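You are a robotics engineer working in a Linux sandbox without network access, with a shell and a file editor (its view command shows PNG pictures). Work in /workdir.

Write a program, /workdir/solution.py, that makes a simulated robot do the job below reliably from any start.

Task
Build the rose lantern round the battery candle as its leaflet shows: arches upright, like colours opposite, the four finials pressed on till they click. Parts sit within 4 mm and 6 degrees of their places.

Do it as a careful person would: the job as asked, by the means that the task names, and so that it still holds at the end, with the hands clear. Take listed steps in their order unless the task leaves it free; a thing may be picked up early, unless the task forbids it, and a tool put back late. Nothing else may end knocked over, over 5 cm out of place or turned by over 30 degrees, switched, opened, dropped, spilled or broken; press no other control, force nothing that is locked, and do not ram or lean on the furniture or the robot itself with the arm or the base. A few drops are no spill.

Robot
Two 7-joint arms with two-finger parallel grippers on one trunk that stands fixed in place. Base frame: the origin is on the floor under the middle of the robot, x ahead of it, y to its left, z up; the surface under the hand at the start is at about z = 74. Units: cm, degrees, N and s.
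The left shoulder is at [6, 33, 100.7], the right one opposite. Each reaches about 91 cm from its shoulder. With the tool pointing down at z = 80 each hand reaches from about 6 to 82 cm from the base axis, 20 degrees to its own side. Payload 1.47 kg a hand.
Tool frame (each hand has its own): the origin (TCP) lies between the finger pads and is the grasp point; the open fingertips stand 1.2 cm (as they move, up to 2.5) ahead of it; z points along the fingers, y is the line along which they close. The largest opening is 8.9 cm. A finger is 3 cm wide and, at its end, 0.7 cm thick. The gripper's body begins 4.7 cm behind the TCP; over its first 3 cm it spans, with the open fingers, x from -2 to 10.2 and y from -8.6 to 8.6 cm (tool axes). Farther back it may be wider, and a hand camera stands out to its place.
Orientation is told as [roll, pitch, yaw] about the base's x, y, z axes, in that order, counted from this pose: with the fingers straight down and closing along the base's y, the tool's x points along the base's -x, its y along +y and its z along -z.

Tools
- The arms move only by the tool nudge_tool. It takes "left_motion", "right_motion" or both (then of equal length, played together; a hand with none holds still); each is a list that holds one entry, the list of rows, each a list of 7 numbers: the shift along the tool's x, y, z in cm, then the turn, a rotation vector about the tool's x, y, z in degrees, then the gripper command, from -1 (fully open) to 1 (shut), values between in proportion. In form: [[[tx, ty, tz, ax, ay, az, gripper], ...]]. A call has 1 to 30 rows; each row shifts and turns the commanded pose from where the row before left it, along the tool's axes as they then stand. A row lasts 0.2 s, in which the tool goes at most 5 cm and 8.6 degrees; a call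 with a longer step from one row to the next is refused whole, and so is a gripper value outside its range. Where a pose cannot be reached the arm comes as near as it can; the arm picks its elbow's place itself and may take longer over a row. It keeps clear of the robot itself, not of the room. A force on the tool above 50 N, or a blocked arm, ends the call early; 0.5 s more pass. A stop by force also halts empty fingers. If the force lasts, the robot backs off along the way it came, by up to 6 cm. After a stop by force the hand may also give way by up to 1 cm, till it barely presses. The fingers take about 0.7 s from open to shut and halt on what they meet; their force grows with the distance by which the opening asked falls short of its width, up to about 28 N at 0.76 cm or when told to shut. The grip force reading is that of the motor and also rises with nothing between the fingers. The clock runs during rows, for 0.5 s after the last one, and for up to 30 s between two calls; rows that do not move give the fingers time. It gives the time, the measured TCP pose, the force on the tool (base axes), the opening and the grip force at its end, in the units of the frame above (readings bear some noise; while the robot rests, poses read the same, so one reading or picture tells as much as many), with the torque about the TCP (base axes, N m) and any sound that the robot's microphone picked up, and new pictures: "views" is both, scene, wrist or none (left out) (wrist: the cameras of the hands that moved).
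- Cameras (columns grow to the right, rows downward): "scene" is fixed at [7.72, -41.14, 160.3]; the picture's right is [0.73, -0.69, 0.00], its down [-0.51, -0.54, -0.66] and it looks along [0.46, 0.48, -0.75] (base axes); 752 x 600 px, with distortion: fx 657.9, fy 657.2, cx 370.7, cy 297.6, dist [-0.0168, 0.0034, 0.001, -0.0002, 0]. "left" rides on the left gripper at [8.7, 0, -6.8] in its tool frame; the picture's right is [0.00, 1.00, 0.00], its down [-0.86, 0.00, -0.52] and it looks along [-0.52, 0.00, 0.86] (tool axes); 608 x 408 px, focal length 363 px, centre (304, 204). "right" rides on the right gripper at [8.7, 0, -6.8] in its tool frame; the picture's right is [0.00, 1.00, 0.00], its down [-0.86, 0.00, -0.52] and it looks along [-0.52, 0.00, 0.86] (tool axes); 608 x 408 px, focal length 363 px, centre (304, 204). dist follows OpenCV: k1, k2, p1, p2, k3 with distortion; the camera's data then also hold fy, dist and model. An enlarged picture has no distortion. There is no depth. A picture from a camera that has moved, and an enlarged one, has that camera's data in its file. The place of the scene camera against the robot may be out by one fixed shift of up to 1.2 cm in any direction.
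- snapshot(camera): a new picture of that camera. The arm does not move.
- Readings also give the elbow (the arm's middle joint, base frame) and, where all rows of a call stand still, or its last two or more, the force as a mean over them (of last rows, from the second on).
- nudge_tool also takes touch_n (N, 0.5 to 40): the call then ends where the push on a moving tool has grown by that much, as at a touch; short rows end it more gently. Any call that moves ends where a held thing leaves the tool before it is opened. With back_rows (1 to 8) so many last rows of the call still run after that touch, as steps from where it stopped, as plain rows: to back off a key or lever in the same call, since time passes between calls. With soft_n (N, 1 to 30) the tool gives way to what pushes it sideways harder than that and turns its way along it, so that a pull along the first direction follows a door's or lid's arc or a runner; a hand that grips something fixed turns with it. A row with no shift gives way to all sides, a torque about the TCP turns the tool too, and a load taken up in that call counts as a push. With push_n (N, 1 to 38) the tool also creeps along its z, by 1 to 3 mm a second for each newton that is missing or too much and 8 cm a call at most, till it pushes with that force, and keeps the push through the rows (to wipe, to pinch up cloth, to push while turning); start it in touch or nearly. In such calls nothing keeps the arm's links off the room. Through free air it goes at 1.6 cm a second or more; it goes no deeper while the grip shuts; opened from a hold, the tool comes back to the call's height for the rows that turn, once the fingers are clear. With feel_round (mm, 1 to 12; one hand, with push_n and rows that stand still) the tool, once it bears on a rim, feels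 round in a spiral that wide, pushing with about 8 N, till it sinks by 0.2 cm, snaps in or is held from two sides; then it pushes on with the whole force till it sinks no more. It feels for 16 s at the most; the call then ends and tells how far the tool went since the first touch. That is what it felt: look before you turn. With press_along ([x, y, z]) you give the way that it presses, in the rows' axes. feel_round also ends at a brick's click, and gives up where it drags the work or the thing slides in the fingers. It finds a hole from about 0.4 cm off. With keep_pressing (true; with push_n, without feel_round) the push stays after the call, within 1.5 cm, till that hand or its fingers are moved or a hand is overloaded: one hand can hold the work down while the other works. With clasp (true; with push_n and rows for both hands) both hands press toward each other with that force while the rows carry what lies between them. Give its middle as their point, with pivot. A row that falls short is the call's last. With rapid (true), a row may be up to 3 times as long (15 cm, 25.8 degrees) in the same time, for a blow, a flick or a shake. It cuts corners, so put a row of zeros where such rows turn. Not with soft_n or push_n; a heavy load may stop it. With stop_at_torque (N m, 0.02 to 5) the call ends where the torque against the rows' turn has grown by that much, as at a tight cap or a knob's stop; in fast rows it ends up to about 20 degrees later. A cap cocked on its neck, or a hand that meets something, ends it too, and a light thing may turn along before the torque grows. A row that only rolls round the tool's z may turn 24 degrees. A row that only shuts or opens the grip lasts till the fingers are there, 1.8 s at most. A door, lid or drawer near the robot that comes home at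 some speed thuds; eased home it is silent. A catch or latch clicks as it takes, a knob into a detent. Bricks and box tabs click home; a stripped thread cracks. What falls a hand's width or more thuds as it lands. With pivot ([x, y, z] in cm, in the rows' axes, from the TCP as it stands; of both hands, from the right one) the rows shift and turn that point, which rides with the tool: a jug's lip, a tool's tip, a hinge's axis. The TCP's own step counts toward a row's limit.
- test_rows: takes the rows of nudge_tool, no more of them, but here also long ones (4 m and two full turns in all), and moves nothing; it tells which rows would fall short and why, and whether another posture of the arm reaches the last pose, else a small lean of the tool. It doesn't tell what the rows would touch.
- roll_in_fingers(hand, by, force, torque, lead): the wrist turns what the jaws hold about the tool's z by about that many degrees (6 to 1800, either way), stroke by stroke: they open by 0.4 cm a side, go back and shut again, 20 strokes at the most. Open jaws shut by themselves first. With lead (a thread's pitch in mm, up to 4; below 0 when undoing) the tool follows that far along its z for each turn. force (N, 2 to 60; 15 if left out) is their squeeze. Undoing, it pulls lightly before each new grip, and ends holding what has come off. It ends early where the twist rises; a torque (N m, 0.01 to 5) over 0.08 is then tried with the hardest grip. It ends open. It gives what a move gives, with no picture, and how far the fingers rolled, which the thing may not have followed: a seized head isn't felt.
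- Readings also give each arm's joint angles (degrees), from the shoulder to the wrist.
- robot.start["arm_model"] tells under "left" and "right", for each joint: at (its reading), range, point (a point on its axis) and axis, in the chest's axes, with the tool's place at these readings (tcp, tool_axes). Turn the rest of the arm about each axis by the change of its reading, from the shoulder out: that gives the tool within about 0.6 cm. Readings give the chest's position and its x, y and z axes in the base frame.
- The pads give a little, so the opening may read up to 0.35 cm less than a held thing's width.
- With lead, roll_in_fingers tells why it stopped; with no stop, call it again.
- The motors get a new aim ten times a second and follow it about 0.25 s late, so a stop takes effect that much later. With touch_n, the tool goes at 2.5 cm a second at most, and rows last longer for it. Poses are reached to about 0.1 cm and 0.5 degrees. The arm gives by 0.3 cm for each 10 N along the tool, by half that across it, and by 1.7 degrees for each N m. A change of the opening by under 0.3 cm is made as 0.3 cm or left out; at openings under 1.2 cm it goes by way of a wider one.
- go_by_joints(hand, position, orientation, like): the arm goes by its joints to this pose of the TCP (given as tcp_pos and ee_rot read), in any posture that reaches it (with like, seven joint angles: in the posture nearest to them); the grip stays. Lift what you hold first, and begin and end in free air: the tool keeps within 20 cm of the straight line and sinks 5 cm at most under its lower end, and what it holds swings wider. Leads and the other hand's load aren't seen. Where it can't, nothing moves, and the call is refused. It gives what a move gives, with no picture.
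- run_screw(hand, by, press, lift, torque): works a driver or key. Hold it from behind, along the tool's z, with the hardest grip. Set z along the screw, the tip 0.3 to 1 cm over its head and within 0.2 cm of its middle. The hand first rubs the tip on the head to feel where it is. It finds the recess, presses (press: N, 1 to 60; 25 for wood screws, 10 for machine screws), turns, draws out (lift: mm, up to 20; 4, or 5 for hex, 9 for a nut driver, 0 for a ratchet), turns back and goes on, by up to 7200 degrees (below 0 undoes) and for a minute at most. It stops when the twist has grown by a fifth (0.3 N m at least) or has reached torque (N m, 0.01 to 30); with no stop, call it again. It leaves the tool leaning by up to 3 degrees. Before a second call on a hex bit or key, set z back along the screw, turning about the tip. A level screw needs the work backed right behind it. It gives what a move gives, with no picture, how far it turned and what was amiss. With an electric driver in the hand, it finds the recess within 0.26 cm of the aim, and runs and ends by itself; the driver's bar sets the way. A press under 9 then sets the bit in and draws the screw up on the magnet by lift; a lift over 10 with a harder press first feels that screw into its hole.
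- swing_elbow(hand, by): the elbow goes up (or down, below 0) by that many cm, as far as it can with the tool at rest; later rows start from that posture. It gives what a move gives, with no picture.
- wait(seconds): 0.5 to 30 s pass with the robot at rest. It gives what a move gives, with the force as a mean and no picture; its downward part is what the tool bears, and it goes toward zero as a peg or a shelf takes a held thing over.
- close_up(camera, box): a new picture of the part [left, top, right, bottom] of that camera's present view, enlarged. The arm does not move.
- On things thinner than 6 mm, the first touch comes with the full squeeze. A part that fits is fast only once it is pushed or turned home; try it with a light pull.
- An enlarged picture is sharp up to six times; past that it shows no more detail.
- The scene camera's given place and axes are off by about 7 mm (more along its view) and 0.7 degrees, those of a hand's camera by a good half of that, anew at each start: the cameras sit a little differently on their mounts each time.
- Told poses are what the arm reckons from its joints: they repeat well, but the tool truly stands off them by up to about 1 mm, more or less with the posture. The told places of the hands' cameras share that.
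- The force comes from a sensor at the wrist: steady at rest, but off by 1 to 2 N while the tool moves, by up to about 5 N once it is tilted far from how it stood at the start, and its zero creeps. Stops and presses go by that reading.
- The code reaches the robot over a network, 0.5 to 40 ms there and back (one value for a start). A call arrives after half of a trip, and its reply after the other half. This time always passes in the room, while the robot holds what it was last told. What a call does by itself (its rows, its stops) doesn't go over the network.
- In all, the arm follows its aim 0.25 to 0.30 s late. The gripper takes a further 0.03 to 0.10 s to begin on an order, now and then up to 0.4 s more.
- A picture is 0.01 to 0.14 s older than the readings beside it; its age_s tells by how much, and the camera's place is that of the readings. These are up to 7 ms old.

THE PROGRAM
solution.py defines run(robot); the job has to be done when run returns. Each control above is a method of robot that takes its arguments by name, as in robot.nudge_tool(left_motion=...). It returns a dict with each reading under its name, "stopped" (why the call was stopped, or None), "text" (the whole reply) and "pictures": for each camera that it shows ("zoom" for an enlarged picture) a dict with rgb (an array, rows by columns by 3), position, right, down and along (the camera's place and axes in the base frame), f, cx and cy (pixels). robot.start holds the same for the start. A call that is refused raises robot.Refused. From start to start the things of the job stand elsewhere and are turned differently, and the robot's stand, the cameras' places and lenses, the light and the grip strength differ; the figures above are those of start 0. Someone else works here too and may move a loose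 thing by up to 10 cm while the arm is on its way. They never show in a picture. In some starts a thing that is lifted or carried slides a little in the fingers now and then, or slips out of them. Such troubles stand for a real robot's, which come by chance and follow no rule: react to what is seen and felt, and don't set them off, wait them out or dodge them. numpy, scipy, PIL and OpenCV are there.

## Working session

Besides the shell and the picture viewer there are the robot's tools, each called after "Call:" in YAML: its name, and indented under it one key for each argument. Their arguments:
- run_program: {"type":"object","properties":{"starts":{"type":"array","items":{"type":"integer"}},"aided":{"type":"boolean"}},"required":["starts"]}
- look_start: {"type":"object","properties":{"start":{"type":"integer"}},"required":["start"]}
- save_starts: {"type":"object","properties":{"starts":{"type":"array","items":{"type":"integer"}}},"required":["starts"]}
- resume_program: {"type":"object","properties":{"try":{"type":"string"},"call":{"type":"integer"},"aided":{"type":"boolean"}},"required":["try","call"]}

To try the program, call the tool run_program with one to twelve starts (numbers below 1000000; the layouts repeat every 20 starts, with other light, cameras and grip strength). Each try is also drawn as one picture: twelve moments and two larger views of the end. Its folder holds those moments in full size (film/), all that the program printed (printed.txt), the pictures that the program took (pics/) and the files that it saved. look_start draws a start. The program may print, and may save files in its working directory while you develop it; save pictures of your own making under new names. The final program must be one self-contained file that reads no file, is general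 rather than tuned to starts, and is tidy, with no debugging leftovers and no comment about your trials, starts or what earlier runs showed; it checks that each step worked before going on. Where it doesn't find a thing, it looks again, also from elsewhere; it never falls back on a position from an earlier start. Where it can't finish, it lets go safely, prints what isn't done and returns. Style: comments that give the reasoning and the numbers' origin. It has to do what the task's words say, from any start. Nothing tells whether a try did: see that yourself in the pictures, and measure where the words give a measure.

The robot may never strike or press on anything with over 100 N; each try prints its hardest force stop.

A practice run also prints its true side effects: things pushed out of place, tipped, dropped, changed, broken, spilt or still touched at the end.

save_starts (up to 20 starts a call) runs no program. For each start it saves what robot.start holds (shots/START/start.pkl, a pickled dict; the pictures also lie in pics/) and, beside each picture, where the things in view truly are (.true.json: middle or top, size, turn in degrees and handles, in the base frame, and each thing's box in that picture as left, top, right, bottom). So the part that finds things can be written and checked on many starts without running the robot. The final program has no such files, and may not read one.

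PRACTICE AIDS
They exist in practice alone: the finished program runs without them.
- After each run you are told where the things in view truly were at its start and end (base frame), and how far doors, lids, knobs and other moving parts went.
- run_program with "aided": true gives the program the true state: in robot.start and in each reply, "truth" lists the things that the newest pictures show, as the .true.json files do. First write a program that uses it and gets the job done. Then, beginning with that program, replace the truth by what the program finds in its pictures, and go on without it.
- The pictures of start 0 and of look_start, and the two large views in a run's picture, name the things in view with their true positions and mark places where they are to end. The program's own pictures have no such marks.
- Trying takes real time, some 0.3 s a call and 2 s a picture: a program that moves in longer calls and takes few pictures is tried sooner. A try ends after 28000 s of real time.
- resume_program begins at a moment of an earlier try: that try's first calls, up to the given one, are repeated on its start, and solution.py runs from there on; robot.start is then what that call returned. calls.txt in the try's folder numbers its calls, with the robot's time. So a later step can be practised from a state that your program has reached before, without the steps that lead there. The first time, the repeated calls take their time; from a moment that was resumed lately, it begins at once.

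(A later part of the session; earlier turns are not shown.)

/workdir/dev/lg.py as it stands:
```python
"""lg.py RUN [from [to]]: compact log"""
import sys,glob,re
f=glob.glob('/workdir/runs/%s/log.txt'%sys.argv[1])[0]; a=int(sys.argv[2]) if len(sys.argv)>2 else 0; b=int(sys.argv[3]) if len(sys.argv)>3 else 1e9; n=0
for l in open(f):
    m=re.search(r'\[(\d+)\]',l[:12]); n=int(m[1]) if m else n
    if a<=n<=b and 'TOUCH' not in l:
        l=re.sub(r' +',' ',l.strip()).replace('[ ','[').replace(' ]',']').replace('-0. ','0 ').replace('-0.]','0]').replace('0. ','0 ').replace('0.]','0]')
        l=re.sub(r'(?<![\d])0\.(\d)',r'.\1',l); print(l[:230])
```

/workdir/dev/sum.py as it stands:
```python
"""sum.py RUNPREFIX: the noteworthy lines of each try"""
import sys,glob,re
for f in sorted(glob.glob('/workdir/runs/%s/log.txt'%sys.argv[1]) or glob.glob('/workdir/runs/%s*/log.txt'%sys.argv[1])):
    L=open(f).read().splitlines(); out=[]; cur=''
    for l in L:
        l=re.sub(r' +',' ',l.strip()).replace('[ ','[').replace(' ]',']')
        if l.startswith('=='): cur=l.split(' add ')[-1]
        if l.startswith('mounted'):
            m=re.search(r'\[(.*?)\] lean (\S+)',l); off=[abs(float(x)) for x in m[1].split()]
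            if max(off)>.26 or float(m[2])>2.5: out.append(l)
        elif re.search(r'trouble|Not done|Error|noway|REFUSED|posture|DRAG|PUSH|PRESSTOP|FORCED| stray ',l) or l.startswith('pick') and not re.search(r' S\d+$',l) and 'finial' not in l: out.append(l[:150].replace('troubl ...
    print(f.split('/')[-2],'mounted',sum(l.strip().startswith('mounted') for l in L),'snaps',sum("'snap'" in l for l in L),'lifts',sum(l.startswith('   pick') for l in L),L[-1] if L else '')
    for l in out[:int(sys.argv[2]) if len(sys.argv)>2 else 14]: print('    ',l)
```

Call:
run_program:
  starts: [63,69,70,73]
  aided: true

```text
start 63: the program ran to its end; ended at 1953 s after 963 calls; force stops 0; side effects: none; picture: runs/035_start63/film.png
truly, at the start (base frame, cm): lantern plinth middle [57.5, -3.4, 75.2], turned -107.0 degrees; grooved post middle [55.2, 12.4, 81.3], turned -94.0 degrees; red window panel middle [56.1, 22.4, 79.5], turned -94.0 degrees; grooved post middle [60.1, 12.1, 81.3], turned -94.0 degrees; green window panel middle [61.1, 22.0, 79.5], turned -94.0 degrees; grooved post middle [65.1, 11.7, 81.3], turned -94.0 degrees; red window panel middle [66.1, 21.6, 79.5], turned -94.0 degrees; grooved post middle [70.1, 11.3, 81.3], turned -94.0 degrees; green window panel middle [71.1, 21.2, 79.5], turned -94.0 degrees; lantern crown middle [67.0, -21.8, 75.6], turned -90.0 degrees; battery candle middle [61.0, -33.9, 76.3], turned -152.0 degrees; finial middle [43.1, -15.6, 74.8], turned 100.0 degrees; finial middle [55.0, -33.9, 75.2], turned 156.0 degrees; finial middle [70.6, -33.9, 75.2], turned -169.0 degrees; finial middle [52.5, -20.6, 75.2], turned -52.0 degrees; lantern parts tray middle [63.0, -25.3, 74.6], turned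 -90.0 degrees
truly, at the end (base frame, cm): lantern plinth middle [57.6, -3.2, 75.2], turned -107.0 degrees; grooved post middle [60.6, -8.8, 81.5], turned -107.0 degrees; red window panel middle [62.0, -4.5, 81.3], turned -107.0 degrees; grooved post middle [52.0, -6.3, 81.5], turned -107.0 degrees; green window panel middle [56.3, -7.6, 81.3], turned -16.0 degrees; grooved post middle [63.2, -0.2, 81.5], turned -108.0 degrees; red window panel middle [53.3, -2.0, 81.3], turned -107.0 degrees; grooved post middle [54.6, 2.4, 81.5], turned -106.0 degrees; green window panel middle [59.0, 1.0, 81.3], turned -17.0 degrees; lantern crown middle [57.6, -3.2, 86.8], turned -107.0 degrees; battery candle middle [57.7, -3.2, 77.8], turned -19.0 degrees; finial middle [53.6, -4.3, 77.2], turned -17.0 degrees; finial middle [63.2, -0.2, 88.5], turned -33.0 degrees; finial middle [54.6, 2.3, 88.5], turned -30.0 degrees; finial middle [60.6, -8.8, 88.5], turned -47.0 degrees; folded cream t-shirt middle [60.5, -50.4, 77.1], turned -89.0 degrees
[963] Not done: finial.

start 69: the program ran to its end; ended at 2107 s after 1040 calls; force stops 0; side effects: none; picture: runs/035_start69/film.png
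truly, at the start (base frame, cm): lantern plinth middle [70.1, -14.0, 75.2], turned 78.0 degrees; grooved post middle [60.0, 2.0, 81.3], turned -90.0 degrees; red window panel middle [60.2, 12.0, 79.5], turned -90.0 degrees; grooved post middle [65.0, 2.0, 81.3], turned -90.0 degrees; green window panel middle [65.2, 12.0, 79.5], turned -90.0 degrees; grooved post middle [70.0, 2.0, 81.3], turned -90.0 degrees; red window panel middle [70.2, 12.0, 79.5], turned -90.0 degrees; grooved post middle [75.0, 2.0, 81.3], turned -90.0 degrees; green window panel middle [75.2, 12.0, 79.5], turned -90.0 degrees; lantern crown middle [72.0, -31.8, 75.6], turned -90.0 degrees; battery candle middle [78.3, -44.6, 76.3], turned -146.0 degrees; finial middle [63.4, -26.1, 75.2], turned -125.0 degrees; finial middle [73.0, -42.8, 75.2], turned 15.0 degrees; finial middle [65.6, -45.0, 75.2], turned 46.0 degrees; finial middle [64.5, -41.6, 75.2], turned 26.0 degrees; panel rack middle [67.5, 8.0, 75.0], turned -90.0 degrees
truly, at the end (base frame, cm): lantern plinth middle [70.1, -14.0, 75.2], turned 78.0 degrees; grooved post middle [64.8, -17.5, 81.5], turned -102.0 degrees; red window panel middle [65.7, -13.0, 81.3], turned -102.0 degrees; grooved post middle [73.6, -19.4, 81.5], turned -102.0 degrees; green window panel middle [69.2, -18.4, 81.3], turned 168.0 degrees; grooved post middle [75.4, -10.6, 81.5], turned -102.0 degrees; red window panel middle [74.6, -14.9, 81.3], turned -102.0 degrees; grooved post middle [66.6, -8.7, 81.5], turned -102.0 degrees; green window panel middle [71.1, -9.6, 81.3], turned -12.0 degrees; lantern crown middle [70.1, -14.0, 86.8], turned -102.0 degrees; battery candle middle [70.2, -14.0, 77.8], turned -128.0 degrees; finial middle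 [64.8, -17.5, 88.5], turned 35.0 degrees; finial middle [75.4, -10.6, 88.5], turned -3.0 degrees; finial middle [66.6, -8.7, 88.5], turned -26.0 degrees; finial middle [73.6, -19.4, 88.5], turned 124.0 degrees
[1040] Done: the lantern is built.

start 70: the program ran to its end; ended at 1086 s after 578 calls; force stops 0; side effects: none; picture: runs/035_start70/film.png
truly, at the start (base frame, cm): lantern plinth middle [62.8, -2.1, 75.2], turned 67.0 degrees; grooved post middle [59.5, 13.0, 81.3], turned -95.0 degrees; red window panel middle [60.6, 23.0, 79.5], turned -95.0 degrees; grooved post middle [64.5, 12.6, 81.3], turned -95.0 degrees; green window panel middle [65.6, 22.5, 79.5], turned -95.0 degrees; grooved post middle [69.5, 12.2, 81.3], turned -95.0 degrees; red window panel middle [70.6, 22.1, 79.5], turned -95.0 degrees; grooved post middle [74.5, 11.7, 81.3], turned -95.0 degrees; green window panel middle [75.5, 21.7, 79.5], turned -95.0 degrees; lantern crown middle [72.0, -21.8, 75.6], turned -90.0 degrees; battery candle middle [74.7, -34.2, 76.3], turned 101.0 degrees; finial middle [47.9, -13.1, 74.8], turned 130.0 degrees; finial middle [57.7, -23.0, 75.2], turned -133.0 degrees; finial middle [64.3, -35.4, 75.2], turned 23.0 degrees; finial middle [59.9, -26.9, 75.2], turned 42.0 degrees; lantern parts tray middle [68.0, -25.3, 74.6], turned -90.0 degrees
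truly, at the end (base frame, cm): lantern plinth middle [62.8, -2.2, 75.2], turned 66.0 degrees; grooved post middle [68.7, 0.2, 81.5], turned -113.0 degrees; red window panel middle [67.0, -4.0, 81.3], turned -113.0 degrees; grooved post middle [60.5, 3.7, 81.5], turned -114.0 degrees; green window panel middle [64.6, 2.0, 81.3], turned -24.0 degrees; grooved post middle [56.9, -4.5, 81.5], turned -113.0 degrees; red window panel middle [58.7, -0.4, 81.3], turned -113.0 degrees; grooved post middle [65.1, -8.1, 81.5], turned -114.0 degrees; green window panel middle [61.0, -6.3, 81.3], turned -24.0 degrees; lantern crown middle [62.8, -2.2, 86.8], turned -24.0 degrees; battery candle middle [62.9, -2.1, 77.8], turned -133.0 degrees; finial middle [56.9, -4.5, 88.5], turned 53.0 degrees; finial middle [60.5, 3.7, 88.5], turned -42.0 degrees; finial middle [65.1, -8.1, 88.5], turned 116.0 degrees; finial middle [68.7, 0.2, 88.5], turned -98.0 degrees; folded cream t-shirt middle [65.5, -50.4, 77.1], turned -89.0 degrees
[578] Done: the lantern is built.

start 73: the program ran to its end; ended at 1136 s after 592 calls; force stops 0; side effects: none; picture: runs/035_start73/film.png
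truly, at the start (base frame, cm): lantern plinth middle [55.0, -2.0, 75.2], turned -175.0 degrees; grooved post middle [50.0, 12.0, 81.3], turned -90.0 degrees; red window panel middle [50.2, 22.0, 79.5], turned -90.0 degrees; grooved post middle [55.0, 12.0, 81.3], turned -90.0 degrees; green window panel middle [55.2, 22.0, 79.5], turned -90.0 degrees; grooved post middle [60.0, 12.0, 81.3], turned -90.0 degrees; red window panel middle [60.2, 22.0, 79.5], turned -90.0 degrees; grooved post middle [65.0, 12.0, 81.3], turned -90.0 degrees; green window panel middle [65.2, 22.0, 79.5], turned -90.0 degrees; lantern crown middle [62.0, -21.8, 75.6], turned -90.0 degrees; battery candle middle [65.7, -34.2, 76.3], turned -167.0 degrees; finial middle [52.9, -16.4, 75.2], turned 68.0 degrees; finial middle [57.5, -29.9, 75.2], turned 62.0 degrees; finial middle [49.3, -34.0, 75.2], turned 98.0 degrees; finial middle [47.4, -30.0, 75.2], turned -49.0 degrees; panel rack middle [57.5, 18.0, 75.0], turned -90.0 degrees
truly, at the end (base frame, cm): lantern plinth middle [55.0, -2.1, 75.2], turned -174.0 degrees; grooved post middle [51.0, -7.1, 81.5], turned -174.0 degrees; red window panel middle [55.5, -6.6, 81.3], turned 6.0 degrees; grooved post middle [50.1, 1.9, 81.5], turned -84.0 degrees; green window panel middle [59.5, -1.7, 81.3], turned -84.0 degrees; grooved post middle [59.0, 2.8, 81.5], turned -84.0 degrees; red window panel middle [54.6, 2.4, 81.3], turned 5.0 degrees; grooved post middle [59.9, -6.2, 81.5], turned -174.0 degrees; green window panel middle [50.5, -2.6, 81.3], turned -84.0 degrees; lantern crown middle [55.0, -2.1, 86.8], turned -85.0 degrees; battery candle middle [55.0, -2.0, 77.8], turned -42.0 degrees; finial middle [51.0, -7.1, 88.5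], turned 21.0 degrees; finial middle [59.9, -6.2, 88.5], turned 52.0 degrees; finial middle [59.0, 2.8, 88.5], turned 111.0 degrees; finial middle [50.1, 1.9, 88.5], turned 80.0 degrees; folded cream t-shirt middle [55.5, -50.4, 77.1], turned -89.0 degrees
[592] Done: the lantern is built.
```

```bash
cd /workdir; python dev/sum.py 035 40 | grep -v REFUSED | cut -c1-150
```

```text
035_start63 mounted 13 snaps 3 lifts 23 cpu 501 s
     [102] !mount: the post doesn't go in
     [141] !mount: the post doesn't go in
     [342] !pick: the crown slipped out of the fingers
     FORCED flip
     [449] !mount: the finial doesn't go in
     [485] stray finial finial?(53.6,-4.3,77.2|L96 h-107) 62+36 57+34 61+34 55+26 69+20 64+20 50+12 50+10 71+27 63+24 51+8 48+8 50+16 38+6 50+15 62+15
     [485] PUSH finial?(53.6,-4.3,77.2|L96 h-107) [0.8 2.9 0.]
     [487] !poise: the left hand has no free way
     [487] DRAG finial?(53.6,-4.3,77.2|L96 h-107) [0.8 2.9 0.]
     [487] !poise: the left hand has no free way
     [505] stray finial finial?(53.6,-4.3,77.5|L94 h-106) 68+23 68+21 68+25 59+24 66+0 73+26 55+0 67+0 81+22 81+21 75+-9 64+2 75+14 80+-8 73+-14 89+-8
     FORCED flip
     [602] stray finial finial?(53.6,-4.3,77.2|L91 h-107) 64+38 93+53 61+51 61+40 69+35 70+37 43+14 55+14 63+44 68+31 52+16 60+20 59+15 48+16 55+16 57
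     [602] PUSH finial?(53.6,-4.3,77.2|L91 h-107) [0.8 2.9 0.]
     [605] !poise: the left hand has no free way
     [605] DRAG finial?(53.6,-4.3,77.2|L91 h-107) [0.8 2.9 0.]
     [605] !poise: the left hand has no free way
     [614] stray finial finial?(53.6,-4.2,77.3|L89 h-107) 72+49 82+43 0+0 72+39 72+25 70+37 49+9 40+14 60+39 54+6 58+13 56+29 68+36 53+0 56+15 56+11 8
     [614] PUSH finial?(53.6,-4.2,77.3|L89 h-107) [0.8 2.9 0.]
     [616] !poise: the left hand has no free way
     [616] DRAG finial?(53.6,-4.2,77.3|L89 h-107) [0.8 2.9 0.]
     [616] !poise: the left hand has no free way
     [627] stray finial finial?(53.6,-4.3,77.1|L88 h-106) 68+49 91+53 70+37 69+46 47+21 78+40 49+9 45+0 75+43 73+29 53+16 54+11 63+42 53+23 50+15 57+1
     [627] PUSH finial?(53.6,-4.3,77.1|L88 h-106) [0.8 2.9 0.]
     [629] !poise: the left hand has no free way
     [629] DRAG finial?(53.6,-4.3,77.1|L88 h-106) [0.8 2.9 0.]
     [629] !poise: the left hand has no free way
     [647] stray finial None 12+-84 7+-85 13+-87
     [717] PUSH finial?(53.7,-4.3,77.3|L90 h-107) [0.8 2.9 0.]
     [720] !poise: the left hand has no free way
     [720] DRAG finial?(53.7,-4.3,77.3|L90 h-107) [0.8 2.9 0.]
     [720] !poise: the left hand has no free way
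     [731] stray finial finial?(53.7,-4.2,77.2|L87 h-107) 64+47 66+42 76+38 65+41 71+34 58+34 43+12 48+11 59+34 64+18 45+11 59+19 58+32 46+20 57+20 51
     [731] PUSH finial?(53.7,-4.2,77.2|L87 h-107) [0.8 2.9 0.]
     [733] !poise: the left hand has no free way
     [733] DRAG finial?(53.7,-4.2,77.2|L87 h-107) [0.8 2.9 0.]
     [733] !poise: the left hand has no free way
     [742] stray finial finial?(53.7,-4.2,77.3|L91 h-107) 66+52 74+36 87+45 67+47 73+37 74+36 44+18 45+11 70+39 50+25 53+15 60+27 70+41 46+-5 55+18 53
035_start69 mounted 14 snaps 4 lifts 30 cpu 417 s
     FORCED flip
     [371] posture right [43. -24. 79.] [15. 12. -26. 155. 102. 61. -163.] plan [-12. 11. 1. 155. 100. 56. -164.]
     [421] !mount: the finial doesn't go in
     [458] !mount: the finial doesn't go in
     [496] !mount: the finial doesn't go in
     FORCED flip
     [554] posture right [43. -24. 79.] [13. 12. -24. 154. 101. 61. -162.] plan [-13. 11. 2. 155. 99. 56. -163.]
     [608] !mount: the finial doesn't go in
     [646] !mount: the finial doesn't go in
     [688] !mount: the finial doesn't go in
     [822] !pick: the fingers met something on their way to the finial
     [843] stray finial finial?(69.2,-9.6,88.1|L89 h14) 98+68 65+68 53+60 47+51 98+68 86+59 45+50 55+63 55+49 49+46 98+68 98+68 59+37 39+25 47+41 69+6
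     [843] stray finial finial?(72.2,-10.4,88.0|L89 h164) 56+48 87+51 53+42 48+31 54+42 55+42 63+49 96+49 52+33 56+45 61+44 50+28 37+14 52+23 96+50 96
     [859] !travel: the left hand has no free way
     noway left [67.8 -10. 112.4] -> [48.5 7.8 79.7] yaw 59 tilt 59 [45. 36. 4. 63. -62. 62. 83.] [-2. 38. 12. 107. 50. 72. -143.]
     [874] stray finial finial?(47.5,6.3,74.9|L89 h60) 54+22 61+54 98+63 55+24 63+30 67+54 50+47 55+33 59+45 64+33 40+31 98+63 98+63 48+29 45+14 35+18
035_start70 mounted 14 snaps 4 lifts 23 cpu 182 s
     FORCED flip
     FORCED flip
     [379] !travel: the left hand has no free way
     noway left [44.6 -1. 99.2] -> [47. 8.1 79.6] yaw 59 tilt 59 [68. 10. -4. 116. -62. 75. 123.] [-2. 36. 12. 110. 51. 72. -144.]
     [504] PUSH finial?(64.5,-35.3,75.2|L89 h-19) [0. 3. 0.]
035_start73 mounted 14 snaps 4 lifts 24 cpu 186 s
     [269] PUSH finial?(47.2,-30.0,75.3|L89 h-138) [2.9 0.8 0.]
     FORCED flip
     FORCED flip
```

```bash
cd /workdir && python dev/lg.py 035_start63 66 150 | cut -c1-170 | head -70
```

```text
[66] at [0 .01 -.12] rot [.1 .2 -.1] F [0 0 .6] w 3.69
[69] fit plinth 97 [.01 -.01 -.02] [0 0 0] | candle 94 [-.1 -.01 -.11] [.1 -.1 0]
mounted candle [-.08 -.01 -.09] lean .1
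== [69] t=125.8 add post
pick left post(65.2,11.6,81.3|-4) tool yaw -184 tilt 0 S0
[75] fit post 93 [.07 .01 0] [0 0 -.8]
[76] at [.04 -.03 -.07] rot [0 -.5 0] F [-.3 0 -.6] w 3.15
[77] at [.05 -.04 -.06] rot [0 -.5 0] F [0 .2 -.5] w 1.6
[81] fit plinth 95/50 [-.12 .08 -.02] [-.1 0 -.1] | post 82 [0 -.04 .02] [-.3 .7 0]
[81] fit plinth 95/50 [-.12 .07 -.03] [-.1 0 -.1] | post 86 [-.14 -.04 .04] [-.2 1.7 0]
[83] fit plinth 97/42 [0 .02 -.02] [-.1 .1 -.1] | post 75 [-.02 -.01 0] [0 -.2 0]
[83] fit plinth 97/45 [-.01 .03 -.02] [-.1 .1 -.1] | post 79 [.04 -.01 .38] [-.1 -1.9 0]
[83] fit plinth 97/42 [-.01 .03 -.02] [-.1 .1 -.1] | post 79 [-.09 -.01 -.29] [0 -1.3 0]
[83] fit plinth 97/42 [0 .03 -.02] [-.1 .1 -.1] | post 54 [-.02 0 .09] [0 -1.2 0]
[83] fit plinth 97/42 [0 .03 -.02] [-.1 .1 -.1] | post 52 [.03 0 .18] [0 -1.9 0]
[85] at [.05 -.07 2.09] rot [.2 -.2 .2] F [-.1 -.3 .1] w 1.6
[89] fit plinth 97/44 [.01 -.02 -.01] [0 .1 .1] | post 87 [-.02 0 0] [.1 -1.8 .1]
[92] fit plinth 97/54 [0 .01 -.02] [0 .1 0] | post 88 [.01 0 .01] [.1 -.3 0]
[95] at [-.03 0 .5] rot [-.2 0 0] F [-.4 -.2 -.3] w 1.6
[99] fit plinth 96/51 [.01 0 0] [0 .1 0] | post 90 [.01 0 .02] [0 -.1 .1]
[101] at [.08 -.05 1.95] rot [.3 -.1 0] F [-.4 -.5 -.8] w 1.6
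[102] trouble in mount: the post doesn't go in
Looking again: the post doesn't go in.
[114] found plinth(57.7,-3.4,75.2|72) post(70.2,11.2,81.3|-4) post(55.2,12.4,81.3|-4) post(60.2,11.9,81.3|-5) red(66.3,21.5,79.3|85) red(56.3,22.3,79.5|85) green(71.3,21.
== [114] t=200.5 add post
[118] fit plinth 96/34 [-.16 .13 0] [0 0 -.2] | post 80 [.03 0 .02] [-.1 1.2 0]
[118] fit plinth 96/34 [-.16 .1 -.01] [0 0 -.2] | post 86 [-.21 0 -.17] [0 3.7 0]
[120] fit plinth 96/35 [-.01 .02 -.04] [-.1 0 .1] | post 79 [-.01 -.03 0] [0 0 0]
[120] fit plinth 96/35 [-.01 .03 -.04] [-.1 0 .1] | post 80 [-.14 -.02 .01] [0 .8 0]
[120] fit plinth 96/35 [-.01 .03 -.04] [-.1 0 .1] | post 76 [-.06 -.03 -.22] [0 -1.3 0]
[120] fit plinth 96/35 [0 .02 -.04] [-.1 0 .1] | post 55 [-.17 -.02 -.21] [0 .8 0]
[120] fit plinth 96/35 [0 .02 -.04] [-.1 0 .1] | post 61 [-.16 -.02 -.43] [.1 .4 0]
[122] at [.15 -.09 2.14] rot [.1 -.1 -.1] F [-.6 0 .3] w 1.6
[126] fit plinth 97/74 [.01 -.03 -.03] [-.1 .1 0] | post 84 [-.03 0 -.01] [.1 -2.2 0]
[126] fit plinth 97/73 [.01 -.01 -.03] [0 .1 0] | post 88 [-.02 0 .49] [.1 -2.4 .1]
[129] fit plinth 96/74 [-.01 .01 -.04] [0 .1 .1] | post 82 [.01 0 -.01] [.1 -.3 0]
[129] fit plinth 97/74 [0 -.01 -.02] [0 .1 0] | post 84 [.04 0 .46] [.1 -.3 .1]
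[129] fit plinth 97/73 [0 0 -.03] [0 .1 0] | post 84 [.07 0 -.31] [.1 -.3 .1]
[129] fit plinth 97/74 [0 .01 -.03] [0 .1 .1] | post 65 [.06 0 -.27] [.1 -.4 .1]
[129] fit plinth 96/74 [0 .01 -.04] [0 .1 .1] | post 73 [.05 0 -.52] [.1 -.4 0]
[132] at [.04 0 .59] rot [-.1 -.2 -.1] F [-.4 -.2 -.1] w 1.6
[136] fit plinth 96/73 [.03 0 .01] [0 .1 0] | post 90 [.03 .02 .04] [-.1 -.6 .1]
[138] at [-.03 -.02 1.88] rot [0 -.1 .3] F [-.4 -.7 -.8] w 1.6
[140] at [.04 .02 .51] rot [.2 .2 -.1] F [-.1 .2 .2] w 1.6
[141] trouble in mount: the post doesn't go in
Looking again: the post doesn't go in.
```

```bash
cd /workdir && python dev/lg.py 035_start63 395 484 | cut -c1-170; echo; python dev/lg.py 035_start69 360 425 | cut -c1-170 | head -30; for s in 70 73; do grep -A14 "FORCED flip" runs/035_start$s/log.txt | grep -E "FORCED|examined|fit finial" | cut -c1-150; done
```

```text
[398] at [-.01 .02 .02] rot [-.1 .1 .3] F [1.2 -.2 -.7] w 3.33
[399] at [-.01 .02 .02] rot [.2 -.3 .3] F [1.4 -.4 -.3] w 1.67
[405] at [.03 0 .22] rot [-.2 -.2 .4] F [.5 -.6 1.2] w 1.67
[412] fit finial 75 [.04 -.03 0] [0 0 0]
[412] examined finial(39.7,-6.2,75.2|0) true err [-.1 .09 .05] tilt 180
pick right finial(39.7,-6.2,75.2|0) tool yaw -150 tilt 0 S0
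[417] fit finial 70 [.22 .09 0] [0 0 0]
[418] at [-.06 .08 -.05] rot [.1 .2 -.1] F [.3 0 .4] w 3.25
[419] at [-.07 .08 -.05] rot [-.3 -.1 -.1] F [.4 0 .5] w 1.63
[423] fit plinth 54/76/0/87/75/49/85/71/0/47/82 [.06 -.05 -.02] [-.2 -.1 .2] | finial 72 [-.06 .01 -.03] [0 -.3 0]
[423] fit plinth 54/76/0/87/75/49/85/71/0/47/82 [.04 -.04 0] [-.2 0 .2] | finial 83 [-.19 .01 .04] [.3 -.7 0]
[423] fit plinth 54/76/0/87/75/49/85/71/0/47/82 [.04 -.04 -.01] [-.2 0 .2] | finial 78 [-.34 .01 -.66] [.2 1.5 0]
[423] fit plinth 54/76/0/87/75/49/85/71/0/47/82 [.04 -.04 -.01] [-.2 0 .2] | finial 46 [-.05 0 -.16] [-.3 3.7 0]
[423] fit plinth 54/76/0/87/75/49/85/71/0/47/82 [.03 -.06 -.01] [-.2 0 .2] | finial 45 [-.41 -.02 -.36] [.4 -3.2 0]
[426] fit plinth 70/69/94/92/79/51/64/57/45/37/81 [0 0 0] [-.2 -.1 0] | finial 65 [-.01 0 0] [.2 0 0]
[426] fit plinth 70/69/94/92/79/51/64/57/45/35/80 [0 .01 0] [-.2 -.1 0] | finial 67 [-.04 0 .01] [.2 .6 0]
[426] fit plinth 70/69/94/92/79/51/64/57/45/37/80 [0 -.01 -.01] [-.2 -.1 0] | finial 69 [-.36 -.01 -.62] [-.2 5.1 0]
[426] fit plinth 70/69/94/92/79/51/64/57/45/35/80 [0 .01 0] [-.2 -.1 0] | finial 39 [.22 0 -.31] [-.1 3.8 0]
[426] fit plinth 70/69/94/92/79/51/64/57/45/37/81 [0 0 0] [-.2 -.1 0] | finial 40 [-.22 0 -.35] [.1 -5.3 0]
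[429] fit plinth 59/55/89/91/59/50/61/77/45/42/80 [.02 .02 .01] [-.3 -.1 0] | finial 69 [-.03 .01 -.02] [-.2 -.1 0]
[429] fit plinth 59/55/89/91/58/50/61/77/45/42/80 [.01 .02 .01] [-.2 -.1 0] | finial 76 [-.2 .01 .09] [0 2.4 0]
[429] fit plinth 59/55/89/91/59/50/61/77/45/42/80 [.01 .02 0] [-.3 -.1 0] | finial 76 [-.26 .01 -.7] [-.1 2.8 0]
[429] fit plinth 59/55/89/91/65/50/61/77/45/42/81 [-.02 -.03 .02] [-.3 -.1 0] | finial 41 [-.22 -.05 .14] [1.3 -4.6 0]
[429] fit plinth 59/55/89/91/64/50/61/77/45/42/80 [0 0 .01] [-.3 -.1 0] | finial 50 [-.41 -.02 -.24] [.9 -3.4 0]
[431] at [.13 .02 .77] rot [.3 -.1 .1] F [.1 .1 5.1] w 1.63
[432] at [.04 .08 .77] rot [-.2 -.3 .1] F [.3 .2 5.9] w 1.63
[433] at [.05 .1 .76] rot [-.2 -.3 .1] F [.5 .1 6.1] w 1.63
[434] at [.04 .06 .75] rot [-.2 -.3 .1] F [.4 .1 6.2] w 1.63
[438] fit plinth 58/41/90/94/51/50/88/78/45/18/83 [-.05 0 .04] [-.1 -.1 -.1] | finial 78 [0 0 .02] [-.2 -.1 0]
[438] fit plinth 61/38/89/94/50/50/88/78/45/22/83 [-.07 0 .02] [-.1 0 -.1] | finial 73 [-.18 0 .13] [-.1 3.2 0]
[438] fit plinth 58/43/89/94/50/50/88/78/45/19/83 [-.05 0 .02] [-.1 0 -.1] | finial 75 [-.24 0 -.62] [-.2 3.7 0]
[438] fit plinth 56/43/89/94/61/50/88/78/45/20/83 [-.07 -.05 .03] [-.1 -.1 0] | finial 42 [-.17 -.05 .12] [1.3 -4.2 0]
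[438] fit plinth 58/43/89/94/50/50/88/78/45/19/83 [-.08 -.05 .03] [-.1 0 0] | finial 56 [-.44 -.05 -.19] [1.8 -5.7 0]
[441] at [.1 .06 .72] rot [0 -.1 .1] F [.1 0 1.4] w 1.63
[445] fit plinth 59/70/89/94/65/51/86/73/45/22/80 [.02 -.01 .02] [-.1 -.1 0] | finial 70 [0 -.01 .03] [-.2 0 0]
[445] fit plinth 59/70/89/94/65/50/86/73/45/23/80 [.03 0 .01] [-.2 -.1 0] | finial 75 [-.11 0 .1] [0 2.2 0]
[445] fit plinth 59/72/89/94/65/51/86/73/45/19/80 [.03 0 0] [-.2 -.1 0] | finial 75 [-.21 0 -.63] [.1 3.5 0]
[445] fit plinth 59/70/89/94/65/50/86/73/45/23/81 [.01 -.03 .02] [-.2 -.1 0] | finial 47 [-.32 -.03 .37] [.9 -4.2 0]
[445] fit plinth 59/72/89/94/65/50/86/73/45/19/81 [.02 -.03 .01] [-.2 -.1 0] | finial 54 [-.37 -.02 -.11] [1.1 -3.1 0]
[448] at [.06 -.01 .7] rot [.1 .1 .1] F [.6 0 1.2] w 1.63
[449] trouble in mount: the finial doesn't go in
Looking again: the finial doesn't go in.
[460] found plinth(57.7,-3.4,75.2|73) finial?(70.5,-33.6,75.7|0) finial?(54.8,-34.4,75.7|0) finial?(52.4,-20.8,75.7|0)
== [460] t=897.7 add finial
[464] fit plinth 33/48/0/73/71/87/81/0/6/7/79 [.22 -.04 -.04] [-.1 -.1 .1] | finial 74 [-.05 -.01 -.1] [.5 .1 0]
[464] fit plinth 33/48/0/73/71/87/81/0/6/7/79 [.2 -.01 -.01] [-.1 -.1 .1] | finial 76 [-.12 -.01 -.17] [.6 2.5 0]
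[464] fit plinth 33/48/0/73/71/87/81/0/6/7/79 [.22 -.01 -.01] [-.1 -.1 .1] | finial 63 [-.5 .01 -.15] [-.1 -5.2 0]
[464] fit plinth 33/48/0/73/71/87/81/0/6/7/78 [.2 -.01 -.01] [-.1 -.1 .1] | finial 49 [.16 -.01 -.26] [.3 -1.8 0]
[464] fit plinth 33/48/0/73/71/87/81/0/6/7/78 [.17 -.04 -.01] [-.1 -.1 .1] | finial 38 [-.33 -.04 -.48] [1.4 -4. 0]
[466] fit plinth 25/46/0/75/65/87/74/0/0/14/78 [.01 .02 0] [-.1 -.1 -.1] | finial 80 [-.01 -.02 -.03] [.3 .1 0]
[466] fit plinth 25/45/0/75/65/87/74/0/0/10/78 [0 .03 .01] [-.1 -.1 -.1] | finial 78 [-.06 -.02 -.03] [.3 1.9 0]
[466] fit plinth 28/46/0/73/65/87/76/0/0/10/78 [.01 .02 0] [-.1 -.1 -.1] | finial 78 [-.16 -.01 -.76] [.4 3.1 0]
[466] fit plinth 28/45/0/75/50/87/72/0/0/21/81 [.02 .04 .01] [-.1 -.1 0] | finial 54 [-.16 0 -.11] [0 -.6 0]
[466] fit plinth 25/45/0/75/50/87/74/0/0/25/79 [.02 .03 .01] [-.1 -.1 -.1] | finial 59 [-.31 0 -.4] [-.1 -2. 0]
[469] at [.09 .06 .68] rot [.3 -.3 .1] F [.4 .1 1.4] w 1.63
[470] at [.04 .03 -.02] rot [-.3 .2 0] F [.1 .2 6.9] w 1.63
[471] at [.09 .06 -.05] rot [-.1 -.1 0] F [.1 .2 11.9] w 1.63
[472] at [.15 .15 -.04] rot [.1 -.6 -.1] F [0 0 16.5] w 1.63
[473] at [.07 -.01 -.2] rot [.2 -.7 0] F [.3 .1 18.5] w 1.63
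[474] at [-.04 -.08 -1.12] rot [.1 -.4 0] F [1.6 1. 12.] w 1.63
[478] fit plinth 33/20/0/72/44/87/67/0/17/0/78 [-.02 .04 .04] [.1 -.1 .1] | finial 0 [0 0 0] [0 0 0]
== [478] t=936.6 add finial

[366] fit finial 94 [0 .01 .01] [0 0 .1]
[366] examined finial(45.3,-19.5,74.9|L90 h60) true err [0 0 .06] tilt 90
FORCED flip
pick right finial(45.3,-19.5,74.9|L89 h-119) tool yaw -119 tilt 59 R0
[371] posture right [43. -24. 79.] [15. 12. -26. 155. 102. 61. -163.] plan [-12. 11. 1. 155. 100 56. -164.]
[373] at [.02 .1 -.03] rot [0 0 0] F [.2 -.3 -.5] w 3.24
[374] at [-.07 .05 -.02] rot [0 0 -.1] F [.2 .1 -.4] w 1.66
[380] at [.07 .03 .26] rot [0 0 -.1] F [.2 -.3 -.5] w 1.66
[387] fit finial 80 [.03 -.06 0] [0 0 0]
[387] examined finial(48.6,-6.4,75.3|0) true err [-.13 .05 .05] tilt 180
pick right finial(48.6,-6.4,75.3|0) tool yaw -149 tilt 0 S0
[392] fit finial 69 [.32 -.05 0] [0 0 0]
[393] at [-.04 -.02 -.08] rot [.2 .1 0] F [.1 0 -.5] w 3.24
[394] at [-.03 0 .02] rot [-.3 -.1 0] F [.5 -.4 -.8] w 1.66
[398] fit plinth 89/45/27/55/85/88/70/0/38/68/81/94 [-.06 -.07 -.01] [-.1 -.1 .1] | finial 73 [-.11 -.04 -.08] [.8 -.5 0]
[398] fit plinth 89/48/27/55/85/87/66/0/38/68/81/94 [-.09 -.02 .02] [0 -.1 .1] | finial 71 [-.22 -.04 -.05] [.8 0 0]
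[398] fit plinth 89/48/27/55/85/87/66/0/40/68/81/94 [-.07 -.02 .02] [-.1 -.1 .1] | finial 75 [-.45 -.03 -.14] [.9 -6. 0]
[398] fit plinth 89/48/27/55/85/87/66/0/40/68/81/94 [-.06 0 .02] [0 -.1 .1] | finial 40 [0 -.01 -.1] [.3 1.6 0]
[398] fit plinth 89/51/27/55/85/83/66/0/40/68/81/94 [-.05 .01 .02] [0 -.1 0] | finial 23 [0 0 -.02] [0 0 0]
[400] fit plinth 88/32/30/0/90/68/72/0/25/65/80/94 [.02 .03 .02] [0 -.1 -.1] | finial 72 [-.02 -.01 -.02] [.2 0 0]
[400] fit plinth 88/32/30/0/90/68/72/0/25/65/81/94 [.02 .04 .02] [0 -.1 -.1] | finial 73 [-.1 -.01 .02] [.2 1.1 0]
[400] fit plinth 88/32/30/0/90/68/72/0/25/65/80/94 [.03 .04 .02] [0 -.1 -.1] | finial 79 [-.27 -.01 -.62] [.3 3.5 0]
[400] fit plinth 88/32/30/0/90/85/72/0/26/65/82/94 [.03 .04 .02] [0 -.1 -.1] | finial 53 [-.28 -.01 -.23] [0 -3.3 0]
[400] fit plinth 88/32/30/0/90/83/72/0/26/65/80/94 [.02 .03 .02] [0 -.1 -.1] | finial 60 [-.2 -.02 -.38] [.7 -2.1 0]
[403] at [.08 .03 .74] rot [.4 -.6 0] F [.6 -.5 -.1] w 1.66
[407] fit plinth 87/32/67/0/95/76/63/27/32/60/90/94 [0 .04 .02] [.1 -.1 0] | finial 71 [-.02 0 0] [.1 -.1 0]
[407] fit plinth 87/32/67/0/95/76/63/27/32/60/90/94 [0 .04 .02] [.1 -.1 0] | finial 73 [-.12 0 .08] [.1 1.4 0]
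[407] fit plinth 87/32/67/0/95/76/63/27/32/60/90/94 [0 .04 .01] [.1 -.1 0] | finial 79 [-.28 0 -.6] [.1 3.3 0]
[407] fit plinth 87/32/67/0/95/85/63/36/34/62/92/93 [.01 .05 .02] [.1 -.1 0] | finial 42 [-.28 .01 .45] [-.2 -2.6 0]
[407] fit plinth 87/32/67/0/95/85/63/36/34/62/92/93 [-.01 .03 .01] [.1 -.1 0] | finial 65 [-.38 -.01 -.1] [.4 -1.6 0]
   FORCED flip
   [301] fit finial 94 [0.01 0.01 0.  ] [-0.  -0.   0.7]
   [301] examined finial(45.4,20.7,74.9|L89 h-89) true err [-0.06 -0.    0.05] tilt 90
   [305] fit finial 93 [ 0.19  0.1  -0.01] [-0.  -0.  -0.7]
   FORCED flip
   [391] fit finial 94 [-0.03 -0.    0.01] [0.  0.  0.2]
   [391] examined finial(46.3,6.6,74.9|L90 h-119) true err [ 0.02 -0.07  0.06] tilt 90
   FORCED flip
   [324] fit finial 93 [ 0.03 -0.    0.01] [ 0.  -0.   0.1]
   [324] examined finial(42.5,4.6,74.9|L89 h90) true err [-0.11 -0.05  0.06] tilt 90
   [329] fit finial 95 [-0.05 -0.02 -0.01] [ 0.  -0.  -0.2]
   FORCED flip
   [408] fit finial 94 [ 0.01 -0.    0.01] [ 0.   0.  -0.5]
   [408] examined finial(42.4,4.8,74.9|L90 h-90) true err [-0.13 -0.07  0.06] tilt 90
   [413] fit finial 95 [ 0.07  0.12 -0.  ] [ 0. -0.  0.]
   [426] fit finial 82 [0.   0.01 0.  ] [-0. -0. -0.]
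```

```bash
cd /workdir && wc -l src/*.py dev/*.py && cat dev/mk.py
```

```text
   230 src/a_base.py
   244 src/b_hand.py
   218 src/c_shapes.py
   494 src/d_vision.py
   115 src/e_grips.py
   254 src/f_cell.py
   533 src/g_job.py
    20 src/t_survey.py
    15 dev/data.py
    26 dev/drop.py
     5 dev/ed.py
   128 dev/hook.py
    95 dev/kin.py
     8 dev/lg.py
    51 dev/lib0.py
    15 dev/m1.py
    25 dev/m2.py
    32 dev/m3.py
    11 dev/m4.py
    25 dev/mc.py
    11 dev/mk.py
    14 dev/mont.py
    47 dev/mot.py
    29 dev/off.py
     8 dev/pics.py
    97 dev/plan.py
    32 dev/rep.py
     7 dev/showlog.py
    41 dev/st.py
    35 dev/stray.py
     2 dev/sub.py
    13 dev/sum.py
    90 dev/vis0.py
  2970 total
"""mk.py [final | RUN CALL]: builds solution.py"""
import sys,glob,pickle
s=''.join(open(f).read() for f in sorted(glob.glob('/workdir/src/[a-g]_*.py')))
if sys.argv[1:]!=['final']:
    h=open('/workdir/dev/hook.py').read()
    if len(sys.argv)>2 and sys.argv[1]!='-':
        st=pickle.load(open('/workdir/runs/%s/rec.pkl'%sys.argv[1],'rb'))['states'][int(sys.argv[2])]
        h=h.replace('#STATE','_STATE=_pk.loads(_zl.decompress(_b64.b64decode(%r)))'%st)
    s+=h
    for a in sys.argv[3:]: s+=open(a).read()
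open('/workdir/solution.py','w').write(s); compile(s,'s','exec')
```

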